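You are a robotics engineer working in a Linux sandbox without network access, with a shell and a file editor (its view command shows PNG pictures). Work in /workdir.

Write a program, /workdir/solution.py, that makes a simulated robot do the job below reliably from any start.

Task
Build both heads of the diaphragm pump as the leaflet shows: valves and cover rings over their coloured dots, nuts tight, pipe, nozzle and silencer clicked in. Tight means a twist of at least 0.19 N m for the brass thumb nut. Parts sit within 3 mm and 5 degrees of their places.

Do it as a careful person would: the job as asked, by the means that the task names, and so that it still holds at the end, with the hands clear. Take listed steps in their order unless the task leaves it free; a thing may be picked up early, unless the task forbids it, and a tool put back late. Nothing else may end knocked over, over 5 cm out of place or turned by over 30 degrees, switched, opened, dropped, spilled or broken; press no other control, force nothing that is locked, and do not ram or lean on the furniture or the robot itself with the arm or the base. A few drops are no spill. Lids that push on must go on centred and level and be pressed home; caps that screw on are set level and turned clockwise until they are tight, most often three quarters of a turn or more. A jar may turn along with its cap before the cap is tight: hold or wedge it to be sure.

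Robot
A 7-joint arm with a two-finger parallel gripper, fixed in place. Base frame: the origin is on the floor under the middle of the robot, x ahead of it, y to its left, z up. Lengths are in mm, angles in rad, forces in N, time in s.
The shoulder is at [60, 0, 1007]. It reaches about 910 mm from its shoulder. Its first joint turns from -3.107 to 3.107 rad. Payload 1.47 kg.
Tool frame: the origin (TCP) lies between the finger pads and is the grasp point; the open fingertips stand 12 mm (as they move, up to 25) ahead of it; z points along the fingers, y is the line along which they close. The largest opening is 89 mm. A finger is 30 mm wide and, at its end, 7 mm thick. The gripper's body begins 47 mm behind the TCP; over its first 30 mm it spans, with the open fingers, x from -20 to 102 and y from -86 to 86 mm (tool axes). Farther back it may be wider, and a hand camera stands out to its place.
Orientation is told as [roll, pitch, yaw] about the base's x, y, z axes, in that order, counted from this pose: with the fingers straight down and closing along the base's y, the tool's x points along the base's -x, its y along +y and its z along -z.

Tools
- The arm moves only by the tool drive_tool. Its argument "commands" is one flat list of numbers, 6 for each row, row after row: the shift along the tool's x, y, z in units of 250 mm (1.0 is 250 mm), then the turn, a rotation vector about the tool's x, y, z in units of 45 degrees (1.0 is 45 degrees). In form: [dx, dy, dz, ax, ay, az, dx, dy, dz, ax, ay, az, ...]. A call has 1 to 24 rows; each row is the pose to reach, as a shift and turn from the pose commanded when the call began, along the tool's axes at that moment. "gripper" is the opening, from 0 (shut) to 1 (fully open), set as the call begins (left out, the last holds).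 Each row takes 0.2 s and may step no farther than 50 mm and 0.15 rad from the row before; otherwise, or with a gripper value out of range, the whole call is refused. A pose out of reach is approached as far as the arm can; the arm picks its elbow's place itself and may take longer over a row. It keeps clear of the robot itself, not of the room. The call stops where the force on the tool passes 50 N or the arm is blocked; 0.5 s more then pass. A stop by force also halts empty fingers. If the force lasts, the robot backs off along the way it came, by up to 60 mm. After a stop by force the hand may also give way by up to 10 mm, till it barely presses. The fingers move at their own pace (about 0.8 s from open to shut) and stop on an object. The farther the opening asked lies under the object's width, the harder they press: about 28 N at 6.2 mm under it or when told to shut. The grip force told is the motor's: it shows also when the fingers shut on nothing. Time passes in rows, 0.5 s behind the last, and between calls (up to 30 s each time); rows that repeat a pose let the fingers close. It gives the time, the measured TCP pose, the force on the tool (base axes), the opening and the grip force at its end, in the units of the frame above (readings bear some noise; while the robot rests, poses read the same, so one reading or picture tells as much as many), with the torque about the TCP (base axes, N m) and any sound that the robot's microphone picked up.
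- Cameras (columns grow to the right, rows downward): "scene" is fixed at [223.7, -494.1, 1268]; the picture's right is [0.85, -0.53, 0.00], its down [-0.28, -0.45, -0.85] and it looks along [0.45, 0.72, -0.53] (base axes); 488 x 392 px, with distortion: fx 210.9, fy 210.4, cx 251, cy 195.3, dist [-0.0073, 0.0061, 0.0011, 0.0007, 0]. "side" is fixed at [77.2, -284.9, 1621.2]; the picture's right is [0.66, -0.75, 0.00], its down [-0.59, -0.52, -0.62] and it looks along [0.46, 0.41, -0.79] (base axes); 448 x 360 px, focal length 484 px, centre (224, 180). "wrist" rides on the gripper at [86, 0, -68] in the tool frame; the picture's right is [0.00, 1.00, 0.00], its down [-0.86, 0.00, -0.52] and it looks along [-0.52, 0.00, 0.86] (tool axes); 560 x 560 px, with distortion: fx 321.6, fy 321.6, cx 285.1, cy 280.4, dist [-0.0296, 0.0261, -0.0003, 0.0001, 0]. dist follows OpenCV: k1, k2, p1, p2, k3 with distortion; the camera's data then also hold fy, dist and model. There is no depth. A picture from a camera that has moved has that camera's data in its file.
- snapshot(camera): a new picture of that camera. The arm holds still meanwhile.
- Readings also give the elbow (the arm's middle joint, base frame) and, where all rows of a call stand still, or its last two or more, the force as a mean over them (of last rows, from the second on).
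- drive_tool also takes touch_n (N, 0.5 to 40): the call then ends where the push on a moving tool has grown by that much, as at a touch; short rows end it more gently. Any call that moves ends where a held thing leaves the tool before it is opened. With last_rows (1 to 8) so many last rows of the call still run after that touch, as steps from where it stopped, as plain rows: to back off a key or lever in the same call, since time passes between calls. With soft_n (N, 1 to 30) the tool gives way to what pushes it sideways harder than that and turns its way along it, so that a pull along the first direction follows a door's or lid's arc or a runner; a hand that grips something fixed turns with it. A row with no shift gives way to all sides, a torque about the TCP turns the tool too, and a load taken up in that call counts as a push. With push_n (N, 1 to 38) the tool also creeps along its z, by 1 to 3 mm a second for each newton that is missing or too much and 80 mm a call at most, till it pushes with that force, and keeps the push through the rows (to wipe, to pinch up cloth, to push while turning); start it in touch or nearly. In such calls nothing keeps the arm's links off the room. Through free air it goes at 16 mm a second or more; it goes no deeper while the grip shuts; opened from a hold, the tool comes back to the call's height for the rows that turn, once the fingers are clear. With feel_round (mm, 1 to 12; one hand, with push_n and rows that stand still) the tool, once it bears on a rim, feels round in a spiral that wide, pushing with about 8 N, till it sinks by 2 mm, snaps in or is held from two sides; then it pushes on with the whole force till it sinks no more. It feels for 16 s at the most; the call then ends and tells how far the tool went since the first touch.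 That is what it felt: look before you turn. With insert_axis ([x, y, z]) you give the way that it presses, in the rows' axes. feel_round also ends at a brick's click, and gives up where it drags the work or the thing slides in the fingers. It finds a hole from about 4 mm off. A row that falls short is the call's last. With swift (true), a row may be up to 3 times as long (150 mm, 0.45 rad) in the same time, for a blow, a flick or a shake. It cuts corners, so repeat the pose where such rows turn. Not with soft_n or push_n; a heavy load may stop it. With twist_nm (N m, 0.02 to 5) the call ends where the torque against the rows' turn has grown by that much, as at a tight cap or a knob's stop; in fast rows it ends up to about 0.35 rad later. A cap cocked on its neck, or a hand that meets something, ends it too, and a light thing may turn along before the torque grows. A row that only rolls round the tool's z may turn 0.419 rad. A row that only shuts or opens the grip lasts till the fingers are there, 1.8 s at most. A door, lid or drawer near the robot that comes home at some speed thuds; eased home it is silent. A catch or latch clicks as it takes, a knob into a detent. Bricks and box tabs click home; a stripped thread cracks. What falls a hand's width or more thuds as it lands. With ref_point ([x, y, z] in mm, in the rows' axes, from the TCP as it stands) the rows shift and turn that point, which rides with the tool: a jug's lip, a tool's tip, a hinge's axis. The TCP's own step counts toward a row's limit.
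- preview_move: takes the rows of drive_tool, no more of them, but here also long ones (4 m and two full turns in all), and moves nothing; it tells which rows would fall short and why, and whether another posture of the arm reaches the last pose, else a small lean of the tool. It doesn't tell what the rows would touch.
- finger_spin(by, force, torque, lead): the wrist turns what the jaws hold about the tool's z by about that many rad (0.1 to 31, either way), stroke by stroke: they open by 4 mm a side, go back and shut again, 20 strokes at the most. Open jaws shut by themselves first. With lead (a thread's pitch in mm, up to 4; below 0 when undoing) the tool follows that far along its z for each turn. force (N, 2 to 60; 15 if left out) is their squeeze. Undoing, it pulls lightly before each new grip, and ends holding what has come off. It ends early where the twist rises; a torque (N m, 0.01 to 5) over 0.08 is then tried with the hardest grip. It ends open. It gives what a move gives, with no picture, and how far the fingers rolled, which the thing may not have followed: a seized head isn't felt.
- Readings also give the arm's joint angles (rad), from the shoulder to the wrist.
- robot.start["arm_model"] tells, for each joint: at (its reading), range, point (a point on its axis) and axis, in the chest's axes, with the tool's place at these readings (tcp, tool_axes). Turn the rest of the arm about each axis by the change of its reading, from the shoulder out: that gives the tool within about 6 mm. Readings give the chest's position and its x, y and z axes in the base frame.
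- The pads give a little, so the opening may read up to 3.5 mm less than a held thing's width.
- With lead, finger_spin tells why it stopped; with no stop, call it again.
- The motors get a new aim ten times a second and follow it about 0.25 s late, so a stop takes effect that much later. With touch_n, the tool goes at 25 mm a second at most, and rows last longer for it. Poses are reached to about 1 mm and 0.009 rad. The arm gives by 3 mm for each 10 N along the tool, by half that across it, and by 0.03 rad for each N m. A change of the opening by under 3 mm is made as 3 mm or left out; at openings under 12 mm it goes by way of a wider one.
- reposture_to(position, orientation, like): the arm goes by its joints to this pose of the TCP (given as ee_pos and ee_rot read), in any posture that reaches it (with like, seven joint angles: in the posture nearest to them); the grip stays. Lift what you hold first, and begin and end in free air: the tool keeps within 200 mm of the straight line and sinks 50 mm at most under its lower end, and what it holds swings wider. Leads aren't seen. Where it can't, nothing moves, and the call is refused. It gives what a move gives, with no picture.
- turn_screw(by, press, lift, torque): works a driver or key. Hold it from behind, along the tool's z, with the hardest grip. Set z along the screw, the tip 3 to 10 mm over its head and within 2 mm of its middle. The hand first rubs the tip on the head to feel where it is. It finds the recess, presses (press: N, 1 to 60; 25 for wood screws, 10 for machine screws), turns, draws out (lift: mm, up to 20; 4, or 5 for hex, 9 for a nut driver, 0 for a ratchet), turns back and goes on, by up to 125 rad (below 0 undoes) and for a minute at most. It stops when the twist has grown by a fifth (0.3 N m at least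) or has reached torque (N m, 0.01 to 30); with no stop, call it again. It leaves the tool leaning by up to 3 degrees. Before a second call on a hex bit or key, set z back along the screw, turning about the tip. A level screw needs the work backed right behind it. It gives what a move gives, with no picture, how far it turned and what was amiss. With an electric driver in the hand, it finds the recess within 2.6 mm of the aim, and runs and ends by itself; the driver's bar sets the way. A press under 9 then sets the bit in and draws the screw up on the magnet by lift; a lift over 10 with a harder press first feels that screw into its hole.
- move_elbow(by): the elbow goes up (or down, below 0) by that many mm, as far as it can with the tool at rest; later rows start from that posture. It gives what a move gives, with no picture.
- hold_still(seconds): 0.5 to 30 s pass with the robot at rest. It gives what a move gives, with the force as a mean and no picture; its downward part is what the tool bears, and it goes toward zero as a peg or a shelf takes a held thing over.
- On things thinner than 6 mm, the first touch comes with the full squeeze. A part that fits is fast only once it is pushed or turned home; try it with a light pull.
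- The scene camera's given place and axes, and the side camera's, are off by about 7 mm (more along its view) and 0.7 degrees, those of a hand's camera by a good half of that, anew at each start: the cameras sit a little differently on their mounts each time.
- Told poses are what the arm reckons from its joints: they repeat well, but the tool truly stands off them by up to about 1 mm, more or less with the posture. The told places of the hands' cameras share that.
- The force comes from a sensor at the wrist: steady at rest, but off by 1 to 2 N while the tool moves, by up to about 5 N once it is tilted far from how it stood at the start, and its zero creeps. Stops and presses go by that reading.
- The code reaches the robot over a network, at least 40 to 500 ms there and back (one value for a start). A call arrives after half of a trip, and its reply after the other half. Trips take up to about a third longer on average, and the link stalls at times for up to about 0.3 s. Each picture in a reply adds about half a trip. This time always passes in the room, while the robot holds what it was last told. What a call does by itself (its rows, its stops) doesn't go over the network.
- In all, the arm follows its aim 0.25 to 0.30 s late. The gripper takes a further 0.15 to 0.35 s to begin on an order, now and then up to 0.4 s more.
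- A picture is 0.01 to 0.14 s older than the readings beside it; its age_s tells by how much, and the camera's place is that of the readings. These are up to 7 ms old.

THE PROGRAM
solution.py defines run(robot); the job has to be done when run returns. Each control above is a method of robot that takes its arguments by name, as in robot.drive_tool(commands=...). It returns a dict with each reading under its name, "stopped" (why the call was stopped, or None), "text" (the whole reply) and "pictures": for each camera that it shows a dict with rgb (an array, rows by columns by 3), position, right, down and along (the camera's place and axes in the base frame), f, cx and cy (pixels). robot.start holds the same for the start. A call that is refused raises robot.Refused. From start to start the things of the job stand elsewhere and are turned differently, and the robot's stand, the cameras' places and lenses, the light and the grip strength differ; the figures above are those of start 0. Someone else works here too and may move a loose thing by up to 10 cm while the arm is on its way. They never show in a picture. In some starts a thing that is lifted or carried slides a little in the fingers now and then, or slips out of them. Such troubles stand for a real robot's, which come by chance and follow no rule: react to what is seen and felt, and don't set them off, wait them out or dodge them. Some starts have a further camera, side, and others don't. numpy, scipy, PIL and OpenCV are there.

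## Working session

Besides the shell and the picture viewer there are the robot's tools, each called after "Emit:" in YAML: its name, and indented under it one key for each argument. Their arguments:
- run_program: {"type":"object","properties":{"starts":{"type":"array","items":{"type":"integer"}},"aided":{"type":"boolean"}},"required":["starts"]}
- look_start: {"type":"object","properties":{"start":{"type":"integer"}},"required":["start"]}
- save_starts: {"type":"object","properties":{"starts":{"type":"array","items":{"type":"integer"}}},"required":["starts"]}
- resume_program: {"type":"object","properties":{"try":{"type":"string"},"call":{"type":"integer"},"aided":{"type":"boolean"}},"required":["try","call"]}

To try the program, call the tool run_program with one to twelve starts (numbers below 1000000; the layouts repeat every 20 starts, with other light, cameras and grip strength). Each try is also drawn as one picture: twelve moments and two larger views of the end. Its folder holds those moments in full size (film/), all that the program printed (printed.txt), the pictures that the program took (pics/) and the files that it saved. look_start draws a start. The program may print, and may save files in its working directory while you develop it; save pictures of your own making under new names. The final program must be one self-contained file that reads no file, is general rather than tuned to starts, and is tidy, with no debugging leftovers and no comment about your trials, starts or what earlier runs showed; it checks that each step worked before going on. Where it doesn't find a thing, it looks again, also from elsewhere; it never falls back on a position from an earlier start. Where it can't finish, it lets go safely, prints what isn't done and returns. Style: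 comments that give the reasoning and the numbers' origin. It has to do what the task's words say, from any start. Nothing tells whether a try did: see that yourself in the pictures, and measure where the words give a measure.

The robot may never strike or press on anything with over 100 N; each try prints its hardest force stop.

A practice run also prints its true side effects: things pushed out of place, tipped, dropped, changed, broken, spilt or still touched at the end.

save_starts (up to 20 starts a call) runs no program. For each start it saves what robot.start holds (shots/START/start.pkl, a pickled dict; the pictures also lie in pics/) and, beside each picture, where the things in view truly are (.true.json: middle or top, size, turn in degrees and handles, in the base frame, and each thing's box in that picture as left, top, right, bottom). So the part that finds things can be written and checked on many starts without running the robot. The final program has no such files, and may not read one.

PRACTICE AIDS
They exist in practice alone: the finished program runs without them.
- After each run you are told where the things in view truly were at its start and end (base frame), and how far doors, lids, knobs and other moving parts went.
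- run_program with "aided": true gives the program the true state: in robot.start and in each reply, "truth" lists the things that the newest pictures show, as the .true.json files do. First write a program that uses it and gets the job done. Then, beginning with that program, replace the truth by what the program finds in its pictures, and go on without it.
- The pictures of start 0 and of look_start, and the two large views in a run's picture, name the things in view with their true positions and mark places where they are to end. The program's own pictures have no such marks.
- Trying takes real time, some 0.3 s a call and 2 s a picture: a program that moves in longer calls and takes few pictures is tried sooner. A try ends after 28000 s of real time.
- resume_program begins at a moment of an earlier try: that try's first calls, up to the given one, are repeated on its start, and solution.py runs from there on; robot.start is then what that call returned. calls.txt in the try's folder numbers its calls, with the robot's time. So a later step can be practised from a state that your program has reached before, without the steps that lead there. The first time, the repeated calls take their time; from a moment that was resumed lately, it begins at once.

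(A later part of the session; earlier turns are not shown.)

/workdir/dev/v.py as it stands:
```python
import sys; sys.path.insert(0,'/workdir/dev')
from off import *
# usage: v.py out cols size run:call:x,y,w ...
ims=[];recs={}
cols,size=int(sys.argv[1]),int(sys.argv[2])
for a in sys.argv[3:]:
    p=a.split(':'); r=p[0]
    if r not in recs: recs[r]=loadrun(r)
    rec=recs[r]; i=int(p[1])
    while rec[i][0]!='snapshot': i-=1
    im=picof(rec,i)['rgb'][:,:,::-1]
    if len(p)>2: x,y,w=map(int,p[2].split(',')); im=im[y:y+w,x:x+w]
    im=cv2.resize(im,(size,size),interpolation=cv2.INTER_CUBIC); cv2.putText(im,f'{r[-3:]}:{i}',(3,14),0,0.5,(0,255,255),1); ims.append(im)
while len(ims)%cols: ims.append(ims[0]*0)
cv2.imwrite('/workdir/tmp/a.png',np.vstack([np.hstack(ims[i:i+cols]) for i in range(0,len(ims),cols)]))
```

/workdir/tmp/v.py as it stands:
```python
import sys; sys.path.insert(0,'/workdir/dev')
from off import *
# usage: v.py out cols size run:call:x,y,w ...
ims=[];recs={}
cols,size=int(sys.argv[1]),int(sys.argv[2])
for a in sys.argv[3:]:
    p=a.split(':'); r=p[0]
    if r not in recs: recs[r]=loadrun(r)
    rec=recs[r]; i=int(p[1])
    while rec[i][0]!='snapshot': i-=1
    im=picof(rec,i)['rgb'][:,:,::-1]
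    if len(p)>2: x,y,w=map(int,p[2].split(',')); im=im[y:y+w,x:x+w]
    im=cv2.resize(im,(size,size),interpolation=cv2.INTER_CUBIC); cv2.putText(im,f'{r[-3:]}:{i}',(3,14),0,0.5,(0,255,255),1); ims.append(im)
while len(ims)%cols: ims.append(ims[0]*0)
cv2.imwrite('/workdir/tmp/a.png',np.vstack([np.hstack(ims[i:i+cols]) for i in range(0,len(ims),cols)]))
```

Emit:
run_program:
  starts: [160,161,162,163,164,165,166,167,170,171,174,175]

```text
start 160: the program ran to its end; ended at 2069 s after 953 calls; force stops 0; side effects: none; picture: runs/026_start160/film.png
truly, at the start (base frame, mm): pump crankcase middle [574.0, 87.0, 784.0], turned -117.0 degrees; black diaphragm middle [592.0, 447.0, 736.0], turned -79.0 degrees; cream valve block middle [450.0, -75.0, 732.0], turned -90.0 degrees; green check valve middle [695.0, 313.0, 730.0], turned -173.0 degrees; red check valve middle [681.0, 259.0, 730.0], turned 150.0 degrees; blue head cover middle [630.0, -176.0, 734.0], turned -85.0 degrees; black diaphragm middle [604.0, 384.0, 736.0], turned -79.0 degrees; cream valve block middle [491.0, -173.0, 732.0], turned -17.0 degrees; green check valve middle [386.0, 187.0, 730.0], turned 160.0 degrees; red check valve middle [470.0, 352.0, 730.0], turned 2.0 degrees; silver head cover middle [580.0, -75.0, 734.0], turned -90.0 degrees; brass thumb nut middle [379.0, 10.0, 727.0], turned -87.0 degrees; brass thumb nut middle [495.0, 534.0, 727.0], turned 54.0 degrees; brass thumb nut middle [468.0, 288.0, 727.0], turned 30.0 degrees; brass thumb nut middle [745.0, 449.0, 727.0], turned 21.0 degrees; copper bridge pipe middle [553.0, 355.0, 751.0], turned -79.0 degrees
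truly, at the end (base frame, mm): pump crankcase middle [574.0, 87.0, 784.0], turned -117.0 degrees; black diaphragm middle [554.0, 160.0, 785.0], turned -132.0 degrees; cream valve block middle [504.0, 61.0, 798.0], turned -118.0 degrees; green check valve middle [510.0, 73.0, 811.0], turned -173.0 degrees; red check valve middle [498.0, 48.0, 811.0], turned 95.0 degrees; blue head cover middle [554.0, 159.0, 824.0], turned -118.0 degrees; black diaphragm middle [504.0, 61.0, 785.0], turned -91.0 degrees; cream valve block middle [554.0, 159.0, 798.0], turned 64.0 degrees; green check valve middle [560.0, 172.0, 811.0], turned 98.0 degrees; red check valve middle [547.0, 147.0, 811.0], turned 21.0 degrees; silver head cover middle [504.0, 61.0, 824.0], turned -116.0 degrees; brass thumb nut middle [536.0, 45.0, 845.0], turned -64.0 degrees; brass thumb nut middle [473.0, 77.0, 845.0], turned 8.0 degrees; brass thumb nut middle [522.0, 175.0, 845.0], turned 8.0 degrees; brass thumb nut middle [585.0, 143.0, 845.0], turned 29.0 degrees; copper bridge pipe middle [528.0, 110.0, 852.0], turned -117.0 degrees
Trouble: the green valve is no longer where it was seen. Looking again.

start 161: the program ran to its end; ended at 229 s after 113 calls; force stops 0; side effects: none; picture: runs/026_start161/film.png
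truly, at the start (base frame, mm): pump crankcase middle [461.0, -58.0, 784.0], turned 10.0 degrees; black diaphragm middle [528.0, 257.0, 736.0], turned -90.0 degrees; cream valve block middle [323.0, -260.0, 732.0], turned 5.0 degrees; green check valve middle [405.0, 187.0, 730.0], turned -120.0 degrees; red check valve middle [351.0, 87.0, 730.0], turned -10.0 degrees; blue head cover middle [491.0, -326.0, 734.0], turned -111.0 degrees; black diaphragm middle [528.0, 193.0, 736.0], turned -90.0 degrees; cream valve block middle [304.0, -88.0, 732.0], turned 178.0 degrees; green check valve middle [337.0, 188.0, 730.0], turned 90.0 degrees; red check valve middle [287.0, -8.0, 730.0], turned -11.0 degrees; silver head cover middle [477.0, -224.0, 734.0], turned -97.0 degrees; brass thumb nut middle [654.0, 243.0, 727.0], turned 161.0 degrees; brass thumb nut middle [608.0, 150.0, 727.0], turned -106.0 degrees; brass thumb nut middle [401.0, 251.0, 727.0], turned -159.0 degrees; brass thumb nut middle [297.0, 168.0, 727.0], turned -117.0 degrees; copper bridge pipe middle [473.0, 174.0, 751.0], turned -90.0 degrees
truly, at the end (base frame, mm): pump crankcase middle [461.0, -58.0, 784.0], turned 10.0 degrees; black diaphragm middle [528.0, 257.0, 736.0], turned -90.0 degrees; cream valve block middle [323.0, -260.0, 732.0], turned 5.0 degrees; green check valve middle [405.0, 187.0, 730.0], turned -120.0 degrees; red check valve middle [351.0, 87.0, 730.0], turned -10.0 degrees; blue head cover middle [491.0, -326.0, 734.0], turned -111.0 degrees; black diaphragm middle [528.0, 193.0, 736.0], turned -90.0 degrees; cream valve block middle [304.0, -88.0, 732.0], turned 178.0 degrees; green check valve middle [337.0, 188.0, 730.0], turned 90.0 degrees; red check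 valve middle [287.0, -8.0, 730.0], turned -11.0 degrees; silver head cover middle [678.0, -70.0, 734.0], turned -89.0 degrees; brass thumb nut middle [654.0, 243.0, 727.0], turned 161.0 degrees; brass thumb nut middle [608.0, 150.0, 727.0], turned -106.0 degrees; brass thumb nut middle [401.0, 251.0, 727.0], turned -159.0 degrees; brass thumb nut middle [297.0, 168.0, 727.0], turned -117.0 degrees; copper bridge pipe middle [473.0, 174.0, 751.0], turned -90.0 degrees
Trouble: a move was stopped: stopped in row 2: the force on the tool changed by as much as was asked; the commanded pose now lies on the row's line, as far along as the tool got. Looking again.
Trouble: a move was stopped: stopped in row 1: the force on the tool changed by as much as was asked; the commanded pose now lies on the row's line, as far along as the tool got. Looking again.
Trouble: a move was stopped: stopped in row 3: the force on the tool changed by as much as was asked; the commanded pose now lies on the row's line, as far along as the tool got. Looking again.
Trouble: a move was stopped: stopped in row 3: the force on the tool changed by as much as was asked; the commanded pose now lies on the row's line, as far along as the tool got. Looking again.
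Trouble: a move was stopped: stopped in row 3: the force on the tool changed by as much as was asked; the commanded pose now lies on the row's line, as far along as the tool got. Looking again.
Trouble: a move was stopped: stopped in row 2: the force on the tool changed by as much as was asked; the commanded pose now lies on the row's line, as far along as the tool got. Looking again.
Trouble: a move was stopped: stopped in row 2: the force on the tool changed by as much as was asked; the commanded pose now lies on the row's line, as far along as the tool got. Looking again.
Not done: the diaphragm at (-55, 0) on the crankcase.
Not done: the diaphragm at (55, 0) on the crankcase.
Not done: the valve block at (-55, 0) on the crankcase.
Not done: the valve block at (55, 0) on the crankcase.
Not done: the green valve at (-69, 0) on the crankcase.
Not done: the red valve at (-41, 0) on the crankcase.
Not done: the green valve at (41, 0) on the crankcase.
Not done: the red valve at (69, 0) on the crankcase.
Not done: the blue cover at (-55, 0) on the crankcase.
Not done: the silver cover at (55, 0) on the crankcase.
Not done: the thumb nut at (-55, -36) on the crankcase.
Not done: the thumb nut at (-55, 36) on the crankcase.
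Not done: the thumb nut at (55, -36) on the crankcase.
Not done: the thumb nut at (55, 36) on the crankcase.
Not done: the pipe at (0, 0) on the crankcase.
Not done: the nozzle at (-69, 0) on the crankcase.
Not done: the silencer at (69, 0) on the crankcase.

start 162: the program ran to its end; ended at 2395 s after 1007 calls; force stops 0; side effects: none; picture: runs/026_start162/film.png
truly, at the start (base frame, mm): pump crankcase middle [539.0, -12.0, 784.0], turned -91.0 degrees; black diaphragm middle [585.0, 286.0, 736.0], turned -89.0 degrees; cream valve block middle [379.0, -194.0, 732.0], turned -83.0 degrees; green check valve middle [333.0, 65.0, 730.0], turned 31.0 degrees; red check valve middle [372.0, 219.0, 730.0], turned -4.0 degrees; blue head cover middle [584.0, -328.0, 734.0], turned -119.0 degrees; black diaphragm middle [586.0, 222.0, 736.0], turned -89.0 degrees; cream valve block middle [406.0, -287.0, 732.0], turned 78.0 degrees; green check valve middle [314.0, -22.0, 730.0], turned 5.0 degrees; red check valve middle [388.0, 71.0, 730.0], turned -48.0 degrees; silver head cover middle [524.0, -218.0, 734.0], turned -75.0 degrees; brass thumb nut middle [358.0, 137.0, 727.0], turned 26.0 degrees; brass thumb nut middle [373.0, 262.0, 727.0], turned -121.0 degrees; brass thumb nut middle [368.0, -47.0, 727.0], turned 170.0 degrees; brass thumb nut middle [411.0, -111.0, 727.0], turned -18.0 degrees; copper bridge pipe middle [532.0, 202.0, 751.0], turned -89.0 degrees
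truly, at the end (base frame, mm): pump crankcase middle [539.0, -12.0, 784.0], turned -91.0 degrees; black diaphragm middle [489.0, 43.0, 785.0], turned -106.0 degrees; cream valve block middle [489.0, 43.0, 798.0], turned -91.0 degrees; green check valve middle [489.0, -53.0, 811.0], turned 0.0 degrees; red check valve middle [488.0, -81.0, 811.0], turned -170.0 degrees; blue head cover middle [490.0, 43.0, 824.0], turned -91.0 degrees; black diaphragm middle [488.0, -67.0, 785.0], turned -106.0 degrees; cream valve block middle [488.0, -67.0, 798.0], turned 88.0 degrees; green check valve middle [490.0, 57.0, 811.0], turned 95.0 degrees; red check valve middle [490.0, 29.0, 811.0], turned -61.0 degrees; silver head cover middle [489.0, -67.0, 824.0], turned -91.0 degrees; brass thumb nut middle [523.0, -67.0, 845.0], turned -15.0 degrees; brass thumb nut middle [454.0, 44.0, 845.0], turned -178.0 degrees; brass thumb nut middle [452.0, -66.0, 845.0], turned -10.0 degrees; brass thumb nut middle [525.0, 43.0, 845.0], turned -64.0 degrees; copper bridge pipe middle [490.0, -12.0, 852.0], turned 89.0 degrees
Trouble: the nozzle is not home. Looking again.
Trouble: the nozzle is not home. Looking again.

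start 163: the program ran to its end; ended at 1867 s after 854 calls; force stops 0; side effects: none; picture: runs/026_start163/film.png
truly, at the start (base frame, mm): pump crankcase middle [560.0, 13.0, 784.0], turned -90.0 degrees; black diaphragm middle [561.0, 365.0, 736.0], turned -90.0 degrees; cream valve block middle [394.0, 68.0, 732.0], turned 152.0 degrees; green check valve middle [391.0, 228.0, 730.0], turned -106.0 degrees; red check valve middle [433.0, 249.0, 730.0], turned -25.0 degrees; blue head cover middle [470.0, -244.0, 734.0], turned -95.0 degrees; black diaphragm middle [560.0, 301.0, 736.0], turned -90.0 degrees; cream valve block middle [418.0, -133.0, 732.0], turned -72.0 degrees; green check valve middle [640.0, 206.0, 730.0], turned -163.0 degrees; red check valve middle [744.0, 346.0, 730.0], turned 86.0 degrees; silver head cover middle [549.0, -149.0, 734.0], turned -78.0 degrees; brass thumb nut middle [453.0, 158.0, 727.0], turned -122.0 degrees; brass thumb nut middle [541.0, 442.0, 727.0], turned 24.0 degrees; brass thumb nut middle [339.0, 389.0, 727.0], turned -138.0 degrees; brass thumb nut middle [541.0, 166.0, 727.0], turned -79.0 degrees; copper bridge pipe middle [505.0, 282.0, 751.0], turned -90.0 degrees
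truly, at the end (base frame, mm): pump crankcase middle [560.0, 13.0, 784.0], turned -90.0 degrees; black diaphragm middle [509.0, -42.0, 785.0], turned -135.0 degrees; cream valve block middle [509.0, -42.0, 798.0], turned 90.0 degrees; green check valve middle [510.0, 82.0, 811.0], turned -135.0 degrees; red check valve middle [511.0, 54.0, 811.0], turned 36.0 degrees; blue head cover middle [511.0, 68.0, 824.0], turned -90.0 degrees; black diaphragm middle [510.0, 68.0, 785.0], turned -75.0 degrees; cream valve block middle [510.0, 69.0, 798.0], turned -89.0 degrees; green check valve middle [510.0, -28.0, 811.0], turned -176.0 degrees; red check valve middle [509.0, -56.0, 811.0], turned -39.0 degrees; silver head cover middle [510.0, -42.0, 824.0], turned -90.0 degrees; brass thumb nut middle [545.0, -42.0, 845.0], turned 122.0 degrees; brass thumb nut middle [546.0, 68.0, 845.0], turned -16.0 degrees; brass thumb nut middle [474.0, -41.0, 845.0], turned 150.0 degrees; brass thumb nut middle [475.0, 69.0, 845.0], turned -165.0 degrees; copper bridge pipe middle [510.0, 13.0, 852.0], turned -90.0 degrees

start 164: the program ran to its end; ended at 2003 s after 908 calls; force stops 0; side effects: none; picture: runs/026_start164/film.png
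truly, at the start (base frame, mm): pump crankcase middle [500.0, 50.0, 784.0], turned -90.0 degrees; black diaphragm middle [492.0, 369.0, 736.0], turned -83.0 degrees; cream valve block middle [328.0, -31.0, 732.0], turned -116.0 degrees; green check valve middle [289.0, 355.0, 730.0], turned -134.0 degrees; red check valve middle [293.0, 235.0, 730.0], turned -2.0 degrees; blue head cover middle [508.0, -207.0, 734.0], turned -97.0 degrees; black diaphragm middle [499.0, 305.0, 736.0], turned -83.0 degrees; cream valve block middle [358.0, -210.0, 732.0], turned 112.0 degrees; green check valve middle [299.0, 191.0, 730.0], turned 104.0 degrees; red check valve middle [654.0, 417.0, 730.0], turned 38.0 degrees; silver head cover middle [475.0, -107.0, 734.0], turned -103.0 degrees; brass thumb nut middle [281.0, 85.0, 727.0], turned 88.0 degrees; brass thumb nut middle [420.0, 171.0, 727.0], turned -144.0 degrees; brass thumb nut middle [467.0, 473.0, 727.0], turned -56.0 degrees; brass thumb nut middle [366.0, 261.0, 727.0], turned -28.0 degrees; copper bridge pipe middle [447.0, 280.0, 751.0], turned -83.0 degrees
truly, at the end (base frame, mm): pump crankcase middle [500.0, 50.0, 784.0], turned -90.0 degrees; black diaphragm middle [450.0, -5.0, 785.0], turned -135.0 degrees; cream valve block middle [450.0, -5.0, 798.0], turned -91.0 degrees; green check valve middle [450.0, 119.0, 811.0], turned -100.0 degrees; red check valve middle [450.0, 91.0, 811.0], turned -47.0 degrees; blue head cover middle [451.0, 105.0, 824.0], turned -90.0 degrees; black diaphragm middle [450.0, 105.0, 785.0], turned -69.0 degrees; cream valve block middle [450.0, 105.0, 798.0], turned 91.0 degrees; green check valve middle [451.0, 9.0, 811.0], turned 29.0 degrees; red check valve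 middle [450.0, -19.0, 811.0], turned -82.0 degrees; silver head cover middle [451.0, -5.0, 824.0], turned -90.0 degrees; brass thumb nut middle [415.0, -5.0, 845.0], turned 41.0 degrees; brass thumb nut middle [486.0, -5.0, 845.0], turned 89.0 degrees; brass thumb nut middle [414.0, 105.0, 845.0], turned -118.0 degrees; brass thumb nut middle [485.0, 105.0, 845.0], turned -72.0 degrees; copper bridge pipe middle [451.0, 50.0, 852.0], turned -90.0 degrees

start 165: the program ran to its end; ended at 2629 s after 1384 calls; force stops 0; side effects: none; picture: runs/026_start165/film.png
truly, at the start (base frame, mm): pump crankcase middle [600.0, 65.0, 784.0], turned -90.0 degrees; black diaphragm middle [651.0, 381.0, 736.0], turned -92.0 degrees; cream valve block middle [424.0, -47.0, 732.0], turned 142.0 degrees; green check valve middle [502.0, 244.0, 730.0], turned -130.0 degrees; red check valve middle [460.0, 51.0, 730.0], turned -105.0 degrees; blue head cover middle [601.0, -221.0, 734.0], turned -115.0 degrees; black diaphragm middle [649.0, 317.0, 736.0], turned -92.0 degrees; cream valve block middle [450.0, -169.0, 732.0], turned -61.0 degrees; green check valve middle [451.0, 337.0, 730.0], turned 27.0 degrees; red check valve middle [432.0, 104.0, 730.0], turned 113.0 degrees; silver head cover middle [608.0, -114.0, 734.0], turned -107.0 degrees; brass thumb nut middle [525.0, 193.0, 727.0], turned 147.0 degrees; brass thumb nut middle [486.0, 432.0, 727.0], turned 151.0 degrees; brass thumb nut middle [632.0, 464.0, 727.0], turned 151.0 degrees; brass thumb nut middle [404.0, 331.0, 727.0], turned 127.0 degrees; copper bridge pipe middle [594.0, 300.0, 751.0], turned -92.0 degrees
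truly, at the end (base frame, mm): pump crankcase middle [600.0, 65.0, 784.0], turned -90.0 degrees; black diaphragm middle [550.0, 10.0, 785.0], turned -104.0 degrees; cream valve block middle [550.0, 10.0, 798.0], turned 89.0 degrees; green check valve middle [550.0, 134.0, 811.0], turned -69.0 degrees; red check valve middle [551.0, -4.0, 811.0], turned -103.0 degrees; blue head cover middle [550.0, 120.0, 824.0], turned -90.0 degrees; black diaphragm middle [550.0, 120.0, 785.0], turned -75.0 degrees; cream valve block middle [550.0, 120.0, 798.0], turned -89.0 degrees; green check valve middle [551.0, 24.0, 811.0], turned 86.0 degrees; red check valve middle [550.0, 106.0, 811.0], turned 69.0 degrees; silver head cover middle [551.0, 10.0, 824.0], turned -90.0 degrees; brass thumb nut middle [586.0, 10.0, 845.0], turned 46.0 degrees; brass thumb nut middle [514.0, 120.0, 845.0], turned 108.0 degrees; brass thumb nut middle [585.0, 120.0, 845.0], turned 116.0 degrees; brass thumb nut middle [515.0, 10.0, 845.0], turned 71.0 degrees; copper bridge pipe middle [551.0, 65.0, 852.0], turned -90.0 degrees
Trouble: the part slipped out of the fingers. Looking again.
Trouble: the part slipped out of the fingers. Looking again.

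start 166: the program ran to its end; ended at 1909 s after 896 calls; force stops 0; side effects: none; picture: runs/026_start166/film.png
truly, at the start (base frame, mm): pump crankcase middle [602.0, -78.0, 784.0], turned -1.0 degrees; black diaphragm middle [640.0, 265.0, 736.0], turned -96.0 degrees; cream valve block middle [449.0, -204.0, 732.0], turned -82.0 degrees; green check valve middle [482.0, 88.0, 730.0], turned -125.0 degrees; red check valve middle [552.0, 333.0, 730.0], turned -22.0 degrees; blue head cover middle [621.0, -315.0, 734.0], turned -98.0 degrees; black diaphragm middle [633.0, 202.0, 736.0], turned -96.0 degrees; cream valve block middle [444.0, -332.0, 732.0], turned 147.0 degrees; green check valve middle [408.0, -41.0, 730.0], turned 148.0 degrees; red check valve middle [479.0, -62.0, 730.0], turned -149.0 degrees; silver head cover middle [620.0, -233.0, 734.0], turned -85.0 degrees; brass thumb nut middle [473.0, 35.0, 727.0], turned 125.0 degrees; brass thumb nut middle [538.0, -239.0, 727.0], turned -81.0 degrees; brass thumb nut middle [435.0, -107.0, 727.0], turned -175.0 degrees; brass thumb nut middle [408.0, 102.0, 727.0], turned -119.0 degrees; copper bridge pipe middle [577.0, 189.0, 751.0], turned -96.0 degrees
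truly, at the end (base frame, mm): pump crankcase middle [602.0, -78.0, 784.0], turned -1.0 degrees; black diaphragm middle [656.0, -129.0, 785.0], turned 162.0 degrees; cream valve block middle [546.0, -128.0, 798.0], turned 0.0 degrees; green check valve middle [642.0, -129.0, 811.0], turned 100.0 degrees; red check valve middle [670.0, -129.0, 811.0], turned -110.0 degrees; blue head cover middle [546.0, -127.0, 824.0], turned 0.0 degrees; black diaphragm middle [546.0, -128.0, 785.0], turned -160.0 degrees; cream valve block middle [656.0, -129.0, 798.0], turned 179.0 degrees; green check valve middle [532.0, -127.0, 811.0], turned 146.0 degrees; red check valve middle [560.0, -128.0, 811.0], turned -173.0 degrees; silver head cover middle [657.0, -129.0, 824.0], turned -1.0 degrees; brass thumb nut middle [546.0, -92.0, 845.0], turned 110.0 degrees; brass thumb nut middle [656.0, -164.0, 845.0], turned -43.0 degrees; brass thumb nut middle [546.0, -163.0, 845.0], turned 110.0 degrees; brass thumb nut middle [656.0, -93.0, 845.0], turned -162.0 degrees; copper bridge pipe middle [601.0, -128.0, 852.0], turned 179.0 degrees

start 167: the program ran to its end; ended at 2282 s after 872 calls; force stops 0; side effects: none; picture: runs/026_start167/film.png
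truly, at the start (base frame, mm): pump crankcase middle [595.0, 77.0, 784.0], turned -101.0 degrees; black diaphragm middle [631.0, 441.0, 736.0], turned -94.0 degrees; cream valve block middle [443.0, -77.0, 732.0], turned -91.0 degrees; green check valve middle [511.0, 430.0, 730.0], turned 93.0 degrees; red check valve middle [620.0, 519.0, 730.0], turned 35.0 degrees; blue head cover middle [551.0, -152.0, 734.0], turned -82.0 degrees; black diaphragm middle [626.0, 377.0, 736.0], turned -94.0 degrees; cream valve block middle [435.0, -176.0, 732.0], turned 60.0 degrees; green check valve middle [376.0, 97.0, 730.0], turned -81.0 degrees; red check valve middle [431.0, 35.0, 730.0], turned -106.0 degrees; silver head cover middle [580.0, -75.0, 734.0], turned -90.0 degrees; brass thumb nut middle [469.0, 331.0, 727.0], turned 127.0 degrees; brass thumb nut middle [428.0, 123.0, 727.0], turned 58.0 degrees; brass thumb nut middle [579.0, 224.0, 727.0], turned 143.0 degrees; brass thumb nut middle [425.0, -9.0, 727.0], turned 40.0 degrees; copper bridge pipe middle [570.0, 361.0, 751.0], turned -94.0 degrees
truly, at the end (base frame, mm): pump crankcase middle [595.0, 77.0, 784.0], turned -101.0 degrees; black diaphragm middle [555.0, 141.0, 785.0], turned -114.0 degrees; cream valve block middle [535.0, 33.0, 798.0], turned -100.0 degrees; green check valve middle [538.0, 46.0, 811.0], turned 178.0 degrees; red check valve middle [553.0, 127.0, 811.0], turned 0.0 degrees; blue head cover middle [556.0, 141.0, 824.0], turned -101.0 degrees; black diaphragm middle [536.0, 33.0, 785.0], turned -85.0 degrees; cream valve block middle [555.0, 141.0, 798.0], turned 79.0 degrees; green check valve middle [559.0, 154.0, 811.0], turned -107.0 degrees; red check valve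 middle [533.0, 19.0, 811.0], turned -86.0 degrees; silver head cover middle [536.0, 33.0, 824.0], turned -100.0 degrees; brass thumb nut middle [591.0, 134.0, 845.0], turned 88.0 degrees; brass thumb nut middle [570.0, 26.0, 845.0], turned -114.0 degrees; brass thumb nut middle [521.0, 147.0, 845.0], turned 69.0 degrees; brass thumb nut middle [501.0, 39.0, 845.0], turned 42.0 degrees; copper bridge pipe middle [546.0, 87.0, 852.0], turned -101.0 degrees

start 170: the program ran to its end; ended at 1898 s after 882 calls; force stops 0; side effects: none; picture: runs/026_start170/film.png
truly, at the start (base frame, mm): pump crankcase middle [554.0, -16.0, 784.0], turned -88.0 degrees; black diaphragm middle [507.0, 315.0, 736.0], turned -74.0 degrees; cream valve block middle [389.0, -54.0, 732.0], turned 8.0 degrees; green check valve middle [391.0, 271.0, 730.0], turned 146.0 degrees; red check valve middle [462.0, 376.0, 730.0], turned 67.0 degrees; blue head cover middle [640.0, -274.0, 734.0], turned -65.0 degrees; black diaphragm middle [524.0, 254.0, 736.0], turned -74.0 degrees; cream valve block middle [496.0, -284.0, 732.0], turned 63.0 degrees; green check valve middle [353.0, 63.0, 730.0], turned 147.0 degrees; red check valve middle [640.0, 133.0, 730.0], turned -71.0 degrees; silver head cover middle [466.0, -178.0, 734.0], turned -106.0 degrees; brass thumb nut middle [640.0, 179.0, 727.0], turned 137.0 degrees; brass thumb nut middle [523.0, 403.0, 727.0], turned 140.0 degrees; brass thumb nut middle [351.0, 205.0, 727.0], turned 32.0 degrees; brass thumb nut middle [417.0, 106.0, 727.0], turned 137.0 degrees; copper bridge pipe middle [476.0, 221.0, 751.0], turned -74.0 degrees
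truly, at the end (base frame, mm): pump crankcase middle [554.0, -16.0, 784.0], turned -88.0 degrees; black diaphragm middle [502.0, 37.0, 785.0], turned -88.0 degrees; cream valve block middle [502.0, 37.0, 798.0], turned 94.0 degrees; green check valve middle [506.0, -59.0, 811.0], turned 28.0 degrees; red check valve middle [503.0, 23.0, 811.0], turned 84.0 degrees; blue head cover middle [502.0, 37.0, 824.0], turned -87.0 degrees; black diaphragm middle [507.0, -73.0, 785.0], turned -103.0 degrees; cream valve block middle [506.0, -73.0, 798.0], turned 91.0 degrees; green check valve middle [501.0, 51.0, 811.0], turned 126.0 degrees; red check valve middle [507.0, -87.0, 811.0], turned -145.0 degrees; silver head cover middle [507.0, -73.0, 824.0], turned -88.0 degrees; brass thumb nut middle [471.0, -74.0, 845.0], turned 66.0 degrees; brass thumb nut middle [542.0, -71.0, 845.0], turned 74.0 degrees; brass thumb nut middle [466.0, 36.0, 845.0], turned -5.0 degrees; brass thumb nut middle [537.0, 39.0, 845.0], turned -10.0 degrees; copper bridge pipe middle [505.0, -18.0, 852.0], turned 92.0 degrees

start 171: the program ran to its end; ended at 1957 s after 947 calls; force stops 0; side effects: none; picture: runs/026_start171/film.png
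truly, at the start (base frame, mm): pump crankcase middle [654.0, -41.0, 784.0], turned -6.0 degrees; black diaphragm middle [650.0, 251.0, 736.0], turned -90.0 degrees; cream valve block middle [482.0, -21.0, 732.0], turned 27.0 degrees; green check valve middle [532.0, 307.0, 730.0], turned -126.0 degrees; red check valve middle [442.0, 205.0, 730.0], turned 133.0 degrees; blue head cover middle [581.0, -311.0, 734.0], turned -108.0 degrees; black diaphragm middle [650.0, 187.0, 736.0], turned -90.0 degrees; cream valve block middle [460.0, -269.0, 732.0], turned -162.0 degrees; green check valve middle [452.0, 87.0, 730.0], turned -102.0 degrees; red check valve middle [746.0, 125.0, 730.0], turned 102.0 degrees; silver head cover middle [572.0, -195.0, 734.0], turned -87.0 degrees; brass thumb nut middle [631.0, 344.0, 727.0], turned -78.0 degrees; brass thumb nut middle [505.0, 159.0, 727.0], turned -161.0 degrees; brass thumb nut middle [528.0, 237.0, 727.0], turned 23.0 degrees; brass thumb nut middle [477.0, -112.0, 727.0], turned 34.0 degrees; copper bridge pipe middle [595.0, 168.0, 751.0], turned -90.0 degrees
truly, at the end (base frame, mm): pump crankcase middle [654.0, -41.0, 784.0], turned -6.0 degrees; black diaphragm middle [704.0, -96.0, 785.0], turned 159.0 degrees; cream valve block middle [593.0, -85.0, 798.0], turned -6.0 degrees; green check valve middle [580.0, -83.0, 811.0], turned -175.0 degrees; red check valve middle [717.0, -98.0, 811.0], turned 95.0 degrees; blue head cover middle [594.0, -84.0, 824.0], turned -6.0 degrees; black diaphragm middle [594.0, -84.0, 785.0], turned -172.0 degrees; cream valve block middle [704.0, -96.0, 798.0], turned 173.0 degrees; green check valve middle [690.0, -95.0, 811.0], turned 145.0 degrees; silver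 head cover middle [704.0, -96.0, 824.0], turned -7.0 degrees; brass thumb nut middle [590.0, -120.0, 845.0], turned -123.0 degrees; brass thumb nut middle [598.0, -49.0, 845.0], turned 176.0 degrees; brass thumb nut middle [700.0, -132.0, 845.0], turned 6.0 degrees; brass thumb nut middle [707.0, -61.0, 845.0], turned 60.0 degrees; copper bridge pipe middle [649.0, -90.0, 852.0], turned 174.0 degrees; green inlet nozzle middle [580.0, -83.0, 848.0], turned -111.0 degrees
Trouble: the fingers met something on their way to the silver cover. Looking again.

start 174: the program ran to its end; ended at 2771 s after 1661 calls; force stops 0; side effects: none; picture: runs/026_start174/film.png
truly, at the start (base frame, mm): pump crankcase middle [553.0, -93.0, 784.0], turned -4.0 degrees; black diaphragm middle [578.0, 207.0, 736.0], turned -90.0 degrees; cream valve block middle [397.0, -78.0, 732.0], turned 177.0 degrees; green check valve middle [429.0, 136.0, 730.0], turned 101.0 degrees; red check valve middle [418.0, 39.0, 730.0], turned 176.0 degrees; blue head cover middle [616.0, -359.0, 734.0], turned -94.0 degrees; black diaphragm middle [578.0, 143.0, 736.0], turned -90.0 degrees; cream valve block middle [367.0, -351.0, 732.0], turned 93.0 degrees; green check valve middle [311.0, -61.0, 730.0], turned 179.0 degrees; red check valve middle [338.0, -206.0, 730.0], turned 45.0 degrees; silver head cover middle [554.0, -268.0, 734.0], turned -97.0 degrees; brass thumb nut middle [395.0, 223.0, 727.0], turned 5.0 degrees; brass thumb nut middle [341.0, 45.0, 727.0], turned -132.0 degrees; brass thumb nut middle [455.0, 83.0, 727.0], turned 20.0 degrees; brass thumb nut middle [361.0, 142.0, 727.0], turned 83.0 degrees; copper bridge pipe middle [523.0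, 124.0, 751.0], turned -90.0 degrees
truly, at the end (base frame, mm): pump crankcase middle [553.0, -93.0, 784.0], turned -4.0 degrees; black diaphragm middle [604.0, -146.0, 785.0], turned 178.0 degrees; cream valve block middle [495.0, -139.0, 798.0], turned 176.0 degrees; green check valve middle [590.0, -146.0, 811.0], turned 82.0 degrees; red check valve middle [509.0, -140.0, 811.0], turned 81.0 degrees; blue head cover middle [616.0, -359.0, 734.0], turned -94.0 degrees; black diaphragm middle [494.0, -139.0, 785.0], turned -169.0 degrees; cream valve block middle [604.0, -147.0, 798.0], turned -5.0 degrees; green check valve middle [311.0, -61.0, 730.0], turned 179.0 degrees; red check valve middle [618.0, -148.0, 811.0], turned -19.0 degrees; silver head cover middle [559.0, 360.0, 738.0], turned -46.0 degrees; brass thumb nut middle [395.0, 223.0, 727.0], turned 5.0 degrees; brass thumb nut middle [341.0, 45.0, 727.0], turned -132.0 degrees; brass thumb nut middle [455.0, 83.0, 727.0], turned 20.0 degrees; brass thumb nut middle [361.0, 142.0, 727.0], turned 83.0 degrees; copper bridge pipe middle [522.0, 124.0, 751.0], turned -90.0 degrees
Trouble: the green valve is no longer where it was seen. Looking again.
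Trouble: no green valve was found. Looking again.
Trouble: no green valve was found. Looking again.
Trouble: no green valve was found. Looking again.
Trouble: no green valve was found. Looking again.
Trouble: no green valve was found. Looking again.
Trouble: no green valve was found. Looking again.
Not done: the green valve at (-69, 0) on the crankcase.
Not done: the blue cover at (-55, 0) on the crankcase.
Not done: the silver cover at (55, 0) on the crankcase.
Not done: the thumb nut at (-55, -36) on the crankcase.
Not done: the thumb nut at (-55, 36) on the crankcase.
Not done: the thumb nut at (55, -36) on the crankcase.
Not done: the thumb nut at (55, 36) on the crankcase.
Not done: the pipe at (0, 0) on the crankcase.
Not done: the nozzle at (-69, 0) on the crankcase.
Not done: the silencer at (69, 0) on the crankcase.

start 175: the program ran to its end; ended at 2396 s after 931 calls; force stops 0; side effects: none; picture: runs/026_start175/film.png
truly, at the start (base frame, mm): pump crankcase middle [595.0, -41.0, 784.0], turned -91.0 degrees; black diaphragm middle [618.0, 281.0, 736.0], turned -91.0 degrees; cream valve block middle [403.0, -202.0, 732.0], turned 167.0 degrees; green check valve middle [548.0, 355.0, 730.0], turned 127.0 degrees; red check valve middle [483.0, 102.0, 730.0], turned -7.0 degrees; blue head cover middle [664.0, -336.0, 734.0], turned -79.0 degrees; black diaphragm middle [617.0, 217.0, 736.0], turned -91.0 degrees; cream valve block middle [433.0, -319.0, 732.0], turned 104.0 degrees; green check valve middle [357.0, 67.0, 730.0], turned 38.0 degrees; red check valve middle [687.0, 329.0, 730.0], turned -77.0 degrees; silver head cover middle [590.0, -204.0, 734.0], turned -117.0 degrees; brass thumb nut middle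 [387.0, 109.0, 727.0], turned -10.0 degrees; brass thumb nut middle [403.0, -1.0, 727.0], turned 101.0 degrees; brass thumb nut middle [484.0, -238.0, 727.0], turned 137.0 degrees; brass thumb nut middle [796.0, 243.0, 727.0], turned 106.0 degrees; copper bridge pipe middle [562.0, 199.0, 751.0], turned -91.0 degrees
truly, at the end (base frame, mm): pump crankcase middle [595.0, -41.0, 784.0], turned -91.0 degrees; black diaphragm middle [546.0, 15.0, 785.0], turned -107.0 degrees; cream valve block middle [546.0, 16.0, 798.0], turned -91.0 degrees; red check valve middle [546.0, 2.0, 811.0], turned -102.0 degrees; blue head cover middle [547.0, 15.0, 824.0], turned -91.0 degrees; black diaphragm middle [545.0, -95.0, 785.0], turned -106.0 degrees; cream valve block middle [545.0, -95.0, 798.0], turned 88.0 degrees; green check valve middle [545.0, -81.0, 811.0], turned 22.0 degrees; red check valve middle [544.0, -109.0, 811.0], turned 163.0 degrees; silver head cover middle [545.0, -95.0, 824.0], turned -91.0 degrees; brass thumb nut middle [509.0, -94.0, 845.0], turned -55.0 degrees; brass thumb nut middle [582.0, 14.0, 845.0], turned 27.0 degrees; brass thumb nut middle [511.0, 16.0, 845.0], turned 153.0 degrees; brass thumb nut middle [580.0, -96.0, 845.0], turned 70.0 degrees; copper bridge pipe middle [546.0, -40.0, 852.0], turned 89.0 degrees; green inlet nozzle middle [547.0, 29.0, 848.0], turned -15.0 degrees
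Trouble: the valve block is no longer where it was seen. Looking again.
```

```bash
cd /workdir; grep -n -B7 "TROUBLE" runs/026_start161/log.txt | cut -c1-230 | head -42; python3 dev/sum.py '026_start162' | tail -8 | cut -c1-400
```

```text
93-[77]    swing [ 523.67 -190.82  880.96] [-0.03 -0.07 -0.24] 56.2 [-0.01  0.    0.01 -0.   -0.    0.    0.  ] 161.8 
94-[78]    drive 2 {} [ 524.17 -191.22  896.56] [ 0.47 -0.47  0.36] [ 0.3 -0.3 -3.2] 56.2 [ 0.01  1.86 -0.25] 
95-[79]    swing [ 536.07 -182.62  896.36] [ 0.47 -0.38  0.16] 56.2 [-0.01  0.    0.02 -0.   -0.    0.01  0.01] 164.6 
96-[80]    drive 2 {} [ 535.67 -182.52  911.26] [ 0.07 -0.28  0.06] [ 0.2 -0.7 -3.2] 56.2 [ 0.02  1.81 -0.24] 
97-[81]    swing [ 607.17 -130.92  911.26] [0.18 0.27 0.06] 56.2 [-0.    0.    0.01  0.   -0.   -0.    0.01] 167.5 
98-[82]    swing [679.37 -79.92 911.26] [0.98 0.22 0.06] 56.2 [-0.02  0.    0.04 -0.   -0.02 -0.    0.01] 169.3 
99-[83]    drive 9 {'touch_n': 6.0} [678.57 -80.72 898.46] [  0.18  -0.58 130.7 ] [-0.1 -0.6 -3.8] 56.2 [ 0.04  1.16 -0.11] stopped in row 2: TOUCH
100:[83] TROUBLE a move was stopped: stopped in row 2: the force on the tool changed by as much as was asked; the commanded pose now lies on the row's line, as far along as the tool got
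101-[86]    swing [678.17 -80.72 899.56] [-0.21 -0.78 -0.2 ] 56.2 [-0.01 -0.    0.02  0.   -0.01  0.    0.01] 177.1 
102-[87]    drive 8 {'touch_n': 6.0} [678.17 -80.22 891.66] [ -0.21  -0.28 123.9 ] [ 0.1 -0.5 -3.1] 56.2 [ 0.02  1.18 -0.  ] stopped in row 1: TOUCH
103:[87] TROUBLE a move was stopped: stopped in row 1: the force on the tool changed by as much as was asked; the commanded pose now lies on the row's line, as far along as the tool got
104-[90]    swing [678.47 -80.62 892.16] [ 0.09 -0.68  0.  ] 56.2 [-0.01  0.    0.02  0.   -0.01 -0.    0.01] 184.6 
105-[91]    drive 8 {'touch_n': 6.0} [678.47 -80.32 856.86] [ 0.09 -0.38 89.1 ] [-0.1 -0.4 -3.2] 56.2 [0.02 1.24 0.  ] stopped in row 3: TOUCH
106:[91] TROUBLE a move was stopped: stopped in row 3: the force on the tool changed by as much as was asked; the commanded pose now lies on the row's line, as far along as the tool got
107-[94]    swing [678.67 -80.52 857.96] [ 0.29 -0.58  0.  ] 56.2 [-0.01  0.    0.02 -0.01 -0.01  0.01  0.01] 193.2 
108-[95]    drive 6 {'touch_n': 6.0} [678.17 -80.22 827.66] [-0.21 -0.28 59.9 ] [-0.3 -0.5 -3.9] 56.2 [0.02 1.26 0.  ] stopped in row 3: TOUCH
109:[95] TROUBLE a move was stopped: stopped in row 3: the force on the tool changed by as much as was asked; the commanded pose now lies on the row's line, as far along as the tool got
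110-[98]    swing [678.67 -80.32 828.06] [ 0.29 -0.38  0.  ] 56.2 [-0.01 -0.    0.02  0.   -0.01 -0.    0.01] 201.7 
111-[99]    drive 5 {'touch_n': 6.0} [677.97 -80.12 802.96] [-0.41 -0.18 35.2 ] [ 0.  -0.5 -3.3] 56.2 [0.02 1.3  0.  ] stopped in row 3: TOUCH
112:[99] TROUBLE a move was stopped: stopped in row 3: the force on the tool changed by as much as was asked; the commanded pose now lies on the row's line, as far along as the tool got
113-[102]    swing [678.67 -80.22 804.36] [ 0.29 -0.28  0.  ] 56.2 [-0.01  0.01  0.02 -0.01 -0.01  0.01  0.01] 209.9 
114-[103]    drive 3 {'touch_n': 6.0} [678.97 -79.92 790.76] [ 0.59  0.02 23.  ] [ 0.  -0.4 -3.4] 56.2 [0.02 1.29 0.  ] stopped in row 2: TOUCH
115:[103] TROUBLE a move was stopped: stopped in row 2: the force on the tool changed by as much as was asked; the commanded pose now lies on the row's line, as far along as the tool got
116-[106]    swing [679.07 -80.22 791.46] [ 0.69 -0.28  0.  ] 56.2 [-0.01  0.    0.02  0.   -0.01 -0.    0.01] 217.6 
117-[107]    drive 3 {'touch_n': 6.0} [677.87 -80.12 779.66] [-0.51 -0.18 11.9 ] [-0.3  0.  -3.3] 56.2 [ 0.02  1.31 -0.  ] stopped in row 2: TOUCH
118:[107] TROUBLE a move was stopped: stopped in row 2: the force on the tool changed by as much as was asked; the commanded pose now lies on the row's line, as far along as the tool got
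[604] thumb nut  s0.8 z-0.6 h(-0.0,0.0,-0.0°,0.8) e(0.0,-0.1,7.5) FELT(-1.1,0.1,4.8) =5.6/0.9 spin874 spin872 spin872T =-0.6/0.9
[652] pipe  s0.7 z+0.9 h(0.0,-0.1,0.0°,0.8) e(-0.1,-0.1,8.1) l2.9 p(-0.2,17N) =3.0/0.8 pSNAP(-1.6,21N) =2.1/0.8
[728] nozzle  s0.9 z+0.1 h(0.0,0.1,0.0°,0.8) e(0.2,0.2,10.9) FELT(0.2,-1.6,5.3) pSNAP(-5.6,16N) =3.2/0.9
   [783] TROUBLE the nozzle is not home
[811] RIGHT THERE nozzle =2.6/0.9 p(-1.3,46N) =2.2/0.6
   [858] TROUBLE the nozzle is not home
[886] RIGHT THERE nozzle =1.7/0.7 p(-1.1,47N) =1.5/0.7
[928] silencer  s0.9 z-0.1 h(-0.1,-0.0,-0.1°,0.7) e(0.0,-0.6,8.3) l1.3 p(-0.2,16N) =0.7/0.8 pSNAP(-1.3,19N) =-0.3/0.9
```

```bash
cd /workdir; grep -v "drive\|swing\|offset" runs/026_start174/log.txt | awk '/find green/,/find red/' | cut -c1-160; grep -v "drive\|swing\|offset\|check" runs/026_start174/log.txt | awk '/TROUBLE/{n++} n>=1 && n<=2' | cut -c1-260 | head -50; grep -B8 -m1 TROUBLE runs/026_start174/log.txt | cut -c1-200; ls runs/026_start174/*.jpg | head
```

```text
[55]   find green valve
[55]    candidate [430.66 133.76] 0.0 1.403
[55]    candidate [536.62 698.74] -0.0 1.319
[55]    candidate [311.11 -62.55] -0.0 1.194
[55]   find red valve
[380] TROUBLE the green valve is no longer where it was seen
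[410]    case? [ 549.16 -144.34] -3.989 0.848 [-1.52 -2.13  7.08]
[410]    leaflet [(array([710., -23.]), 0.64), (array([719.,  87.]), 0.38)]
[410] map [('blue c', [616.0, -361.0]), ('thumb ', [397.0, 221.0]), ('thumb ', [363.0, 140.0]), ('thumb ', [456.0, 81.0]), ('thumb ', [342.0, 43.0]), ('silver', [560.0, 360.0])] 631.6 116.577
[410]    likely green valve [(0.51, [534.0, 704.0, 720.0]), (0.32, [552.0, 672.0, 720.0]), (0.31, [564.0, 636.0, 720.0]), (0.3, [537.0, 699.0, 720.0]), (0.16, [582.0, 618.0, 720.0])]
[455]    located green valve [(array([539.66, 694.91, 735.64]), 36, 0.51, 439), (array([539.74, 694.91, 735.54]), 146, 0.51, 439)]
[455] EXAMINED green valve [534.   704.   719.69] [539.74 694.91 735.54] 34.413 0.514 439 5 False
[503]    located green valve [(array([560.69, 676.05, 716.54]), 84, 0.4, 628), (array([560.67, 676.02, 716.59]), 96, 0.39, 628)]
[503] EXAMINED green valve [552.   672.   719.69] [560.69 676.05 727.21] 84.252 0.398 628 5 False
[551]    located green valve [(array([553.22, 634.35, 716.69]), 52, 0.36, 601), (array([553.27, 634.32, 716.67]), 128, 0.38, 600)]
[551] EXAMINED green valve [564.   636.   719.69] [553.27 634.32 730.52] 52.234 0.378 600 5 False
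[599]    located green valve [(array([546.91, 688.2 , 729.73]), 41, 0.47, 461), (array([546.67, 687.62, 730.16]), 143, 0.5, 477)]
[599] EXAMINED green valve [536.62 698.74 719.69] [546.67 687.62 731.25] 37.056 0.503 477 5 False
[599] TROUBLE no green valve was found
[628]    case? [ 549.16 -144.34] -3.989 0.858 [ 0.12 -2.82  5.84]
[628]    leaflet [(array([710., -23.]), 0.59), (array([720.,  97.]), 0.25)]
[628] map [('blue c', [616.0, -361.0]), ('thumb ', [397.0, 221.0]), ('thumb ', [363.0, 140.0]), ('thumb ', [456.0, 81.0]), ('thumb ', [342.0, 43.0]), ('silver', [560.0, 360.0])] 1005.6 166.96
[628]    likely green valve [(0.44, [532.0, 674.0, 720.0]), (0.21, [568.0, 624.0, 720.0]), (0.17, [596.0, 630.0, 720.0]), (0.16, [586.0, 622.0, 720.0]), (0.11, [532.0, 702.0, 720.0])]
[673]    located green valve [(array([540.14, 674.63, 732.38]), 74, 0.43, 632), (array([540.27, 674.54, 732.39]), 104, 0.44, 613)]
[673] EXAMINED green valve [532.   674.   719.69] [540.27 674.54 732.39] 75.564 0.443 613 5 False
[721]    located green valve [(array([558.32, 632.56, 741.29]), 127, 0.33, 582), (array([558.32, 632.39, 741.41]), 54, 0.31, 586)]
[721] EXAMINED green valve [568.   624.   719.69] [558.32 632.56 741.29] 52.957 0.326 582 5 False
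[769]    located green valve [(array([600.27, 631.39, 735.81]), 87, 0.33, 630), (array([600.43, 631.76, 735.4 ]), 91, 0.33, 625)]
[769] EXAMINED green valve [596.   630.   719.69] [600.27 631.39 735.81] 89.999 0.329 630 5 False
[817]    located green valve [(array([596.77, 627.08, 735.17]), 85, 0.32, 633), (array([597.12, 627.44, 734.85]), 95, 0.32, 634)]
[817] EXAMINED green valve [586.   622.   719.69] [597.12 627.44 734.85] 89.995 0.321 634 5 False
[373]    swing [481.78 611.4  893.85] [ 0.31 -0.66 -0.13] 25.5 [ 0.01  0.   -0.02 -0.01  0.02  0.   -0.01] 580.6 
[374]    swing [507.68 649.5  895.45] [ 0.08 -0.51  0.1 ] 25.5 [-0.03  0.01  0.06 -0.01 -0.06  0.    0.02] 582.0 
[375]    swing [534.28 687.6  897.35] [ 0.55 -0.36  0.63] 25.5 [-0.01  0.01  0.02 -0.01 -0.03  0.01  0.01] 583.1 
[376]    drive 7 {'touch_n': 6.0} [533.28 688.   782.85] [-0.45  0.04 -0.11] [-1.8 -0.9 -0.8] 25.5 [ 0.11  0.9  -0.86] 
[378]     offset [-0.04 -1.16  0.82  0.36 -0.97 -0.18]
[378] seen green valve [ 1.95 -1.48 -0.    0.    0.   -0.  ] 0.385 175 grip [ 1.57  0.75 -0.  ] 26
[379]    drive 1 {'gripper': 0.29213483146067415} [533.28 688.   782.95] [-0.45  0.04 -0.01] [-2.  -0.7 -0.6] 25.5 [ 0.11  0.9  -0.86] 
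[380]    drive 2 {'touch_n': 8} [533.28 688.   782.95] [-0.45  0.04 -0.01] [-2.  -1.  -0.9] 25.5 [ 0.11  0.9  -0.86] 
[380] TROUBLE the green valve is no longer where it was seen
runs/026_start174/o0378_unseen.jpg
runs/026_start174/o0381_trouble.jpg
runs/026_start174/o0455_examined0.jpg
runs/026_start174/o0455_examined1.jpg
runs/026_start174/o0503_examined0.jpg
runs/026_start174/o0503_examined1.jpg
runs/026_start174/o0551_examined0.jpg
runs/026_start174/o0551_examined1.jpg
runs/026_start174/o0599_examined0.jpg
runs/026_start174/o0599_examined1.jpg
```

```bash
cd /workdir; python3 dev/v.py 3 400 026_start174:5 026_start174:11 026_start174:14 026_start174:378 026_start174:430 026_start174:34; grep -h "find\|candidate" runs/026_start174/log.txt | head -24 | cut -c1-70 | tr '\n' ' '; sed -n 60,95p runs/026_start161/log.txt | cut -c1-170
```

```text
[55]    candidate [551.33 143.27] -90.135 1.546 [55]   find blue cover [55]    candidate [ 616.37 -361.46] -94.27 1.616 [55]   find silver cover [55]    candidate [ 554.46 -269.86] -97.68 1.585 [55]   find valve block [55]    candidate [397.84 -79.98] 177.432 1.668 [55]    candidate [ 366.86 -352.77] 92.471 1.57 [55]   find thumb nut [55]    candidate [396.77 220.78] -0.0 1.799 [55]    candidate [362.8  139.68] 0.0 1.798 [55]    candidate [456.03  81.37] 0.0 1.743 [55]    candidate [341.71  42.79] 0.0 1.695 [55]   find green valve [55]    candidate [430.66 133.76] 0.0 1.403 [55]    candidate [536.62 698.74] -0.0 1.319 [55]    candidate [311.11 -62.55] -0.0 1.194 [55]   find red valve [55]    candidate [418.65  37.21] -0.0 1.557 [55]    candidate [ 338.79 -207.09] -0.0 1.476 [55]    candidate [536.13 730.66] 0.0 1.419 [54]    candidate [298.43 167.01] -0.0 1.736
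[54]   find green valve
[54]    candidate [338.64 186.98] -0.0 1.589
[54]    candidate [406.03 184.85] -0.0 1.582
[54]   find red valve
[54]    candidate [352.29  84.8 ] 0.0 1.614
[54]    candidate [288.5   -9.81] -0.0 1.55
[54]    candidate [495.03 678.88] -0.0 1.27
[54] map [('blue c', [493.0, -328.0]), ('silver', [479.0, -226.0]), ('valve ', [305.0, -90.0]), ('valve ', [324.0, -263.0]), ('thumb ', [656.0, 242.0]), ('thumb ', [403.0
[54]    aside plan 0 1.8 0.916 56 [array([173.,  -9.,   0.]), array([180.,  -9.,   0.])]
[54] ASIDE silver cover [ 479.11 -225.58] [680. -80.] [0. 0.]
[55]    drive 1 {'gripper': 0.7640449438202247} [480.26 -77.75 929.81] [ 0.02 -0.41  0.76] [-0.1 -1.2 -0.1] 67.9 [0.12 2.16 2.16] 
[56]    swing [ 480.23 -115.22  920.3 ] [ 0.47 -0.85  0.51] 67.9 [-0.01  0.    0.02 -0.    0.    0.   -0.  ] 126.0 
[57]    swing [ 479.13 -152.02  910.9 ] [-0.16 -0.61  0.37] 67.9 [ 0.13  0.   -0.13 -0.   -0.02  0.01  0.02] 128.0 
[58]    swing [ 479.33 -188.82  901.4 ] [ 0.52 -0.37  0.12] 67.9 [ 0.21  0.   -0.21  0.    0.01 -0.   -0.01] 130.0 
[59]    swing [ 478.73 -225.82  892.1 ] [ 0.39 -0.33  0.08] 67.9 [ 0.01  0.   -0.01  0.    0.01 -0.   -0.01] 131.7 
[60]    drive 6 {'touch_n': 6.0} [ 478.23 -225.82  794.4 ] [-0.11 -0.33 -0.07] [ 0.2 -0.5 -0.2] 67.9 [-0.02  2.08 -0.31] 
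[62]     offset [ 0.04 -1.29  1.08 -1.86 -1.    0.48]
[62] seen silver cover [-0.42 -2.31  0.   -0.   -0.   -0.05] 0.792 365 grip [-1.57 -0.15  0.  ] 68
[63]    drive 5 {'touch_n': 4.5} [ 475.63 -224.92  777.7 ] [-0.47 -0.14  0.23] [ 0.2 -0.7 -0.2] 67.9 [-0.02  2.09 -0.31] 
[64]    drive 8 {'touch_n': 4.5} [ 475.33 -224.92  753.5 ] [-0.77 -0.14  0.42] [ 0.2 -0.4 -0.1] 67.9 [-0.02  2.09 -0.31] 
[66]     offset [ 0.65 -1.38  0.67 -1.49 -1.23  0.52]
[67]    drive 1 {'gripper': 0.0} [ 475.43 -224.72  753.5 ] [-0.67  0.06  0.42] [-1.1  0.   2.6] 56.2 [-0.02  2.09 -0.31] 
[67] gripped [-0.06  0.5   0.38 -0.   -0.    0.14] 0.855 56.2 [-1.1  0.   2.6]
[69]     offset [ 0.57 -1.27  0.64 -0.78 -1.64  0.84]
[69] closed [-0.01 -0.05  0.    0.    0.    0.05] 0.817
[70]    drive 3 {} [ 476.03 -224.72  758.4 ] [-0.07  0.06 -0.68] [ 0.2 -0.5 -3.3] 56.2 [-0.02  2.09 -0.31] 
[71]    drive 3 {} [ 475.73 -224.72  791.2 ] [-0.37  0.06  0.35] [ 0.2 -0.6 -3.2] 56.2 [-0.02  2.09 -0.31] 
[72]    drive 3 {} [ 476.53 -225.02  836.5 ] [ 0.43 -0.24  0.3 ] [ 0.2 -0.6 -3.4] 56.2 [-0.03  2.06 -0.32] 
[73]    swing [ 499.57 -208.52  835.96] [-0.33 -0.76 -0.24] 56.2 [ 0.01  0.   -0.01  0.    0.01 -0.   -0.  ] 156.5 
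[74]    drive 2 {} [ 499.37 -208.22  851.56] [-0.53 -0.46  0.36] [ 0.1 -0.5 -3. ] 56.2 [-0.01  1.99 -0.28] 
[75]    swing [ 512.27 -199.62  851.16] [ 0.47 -0.36 -0.04] 56.2 [ 0.  0.  0. -0.  0.  0.  0.] 159.1 
[76]    drive 3 {} [ 512.17 -199.82  881.26] [ 0.37 -0.56  0.06] [ 0.3 -0.7 -3.2] 56.2 [ 0.    1.92 -0.27] 
[77]    swing [ 523.67 -190.82  880.96] [-0.03 -0.07 -0.24] 56.2 [-0.01  0.    0.01 -0.   -0.    0.    0.  ] 161.8 
[78]    drive 2 {} [ 524.17 -191.22  896.56] [ 0.47 -0.47  0.36] [ 0.3 -0.3 -3.2] 56.2 [ 0.01  1.86 -0.25] 
[79]    swing [ 536.07 -182.62  896.36] [ 0.47 -0.38  0.16] 56.2 [-0.01  0.    0.02 -0.   -0.    0.01  0.01] 164.6 
```

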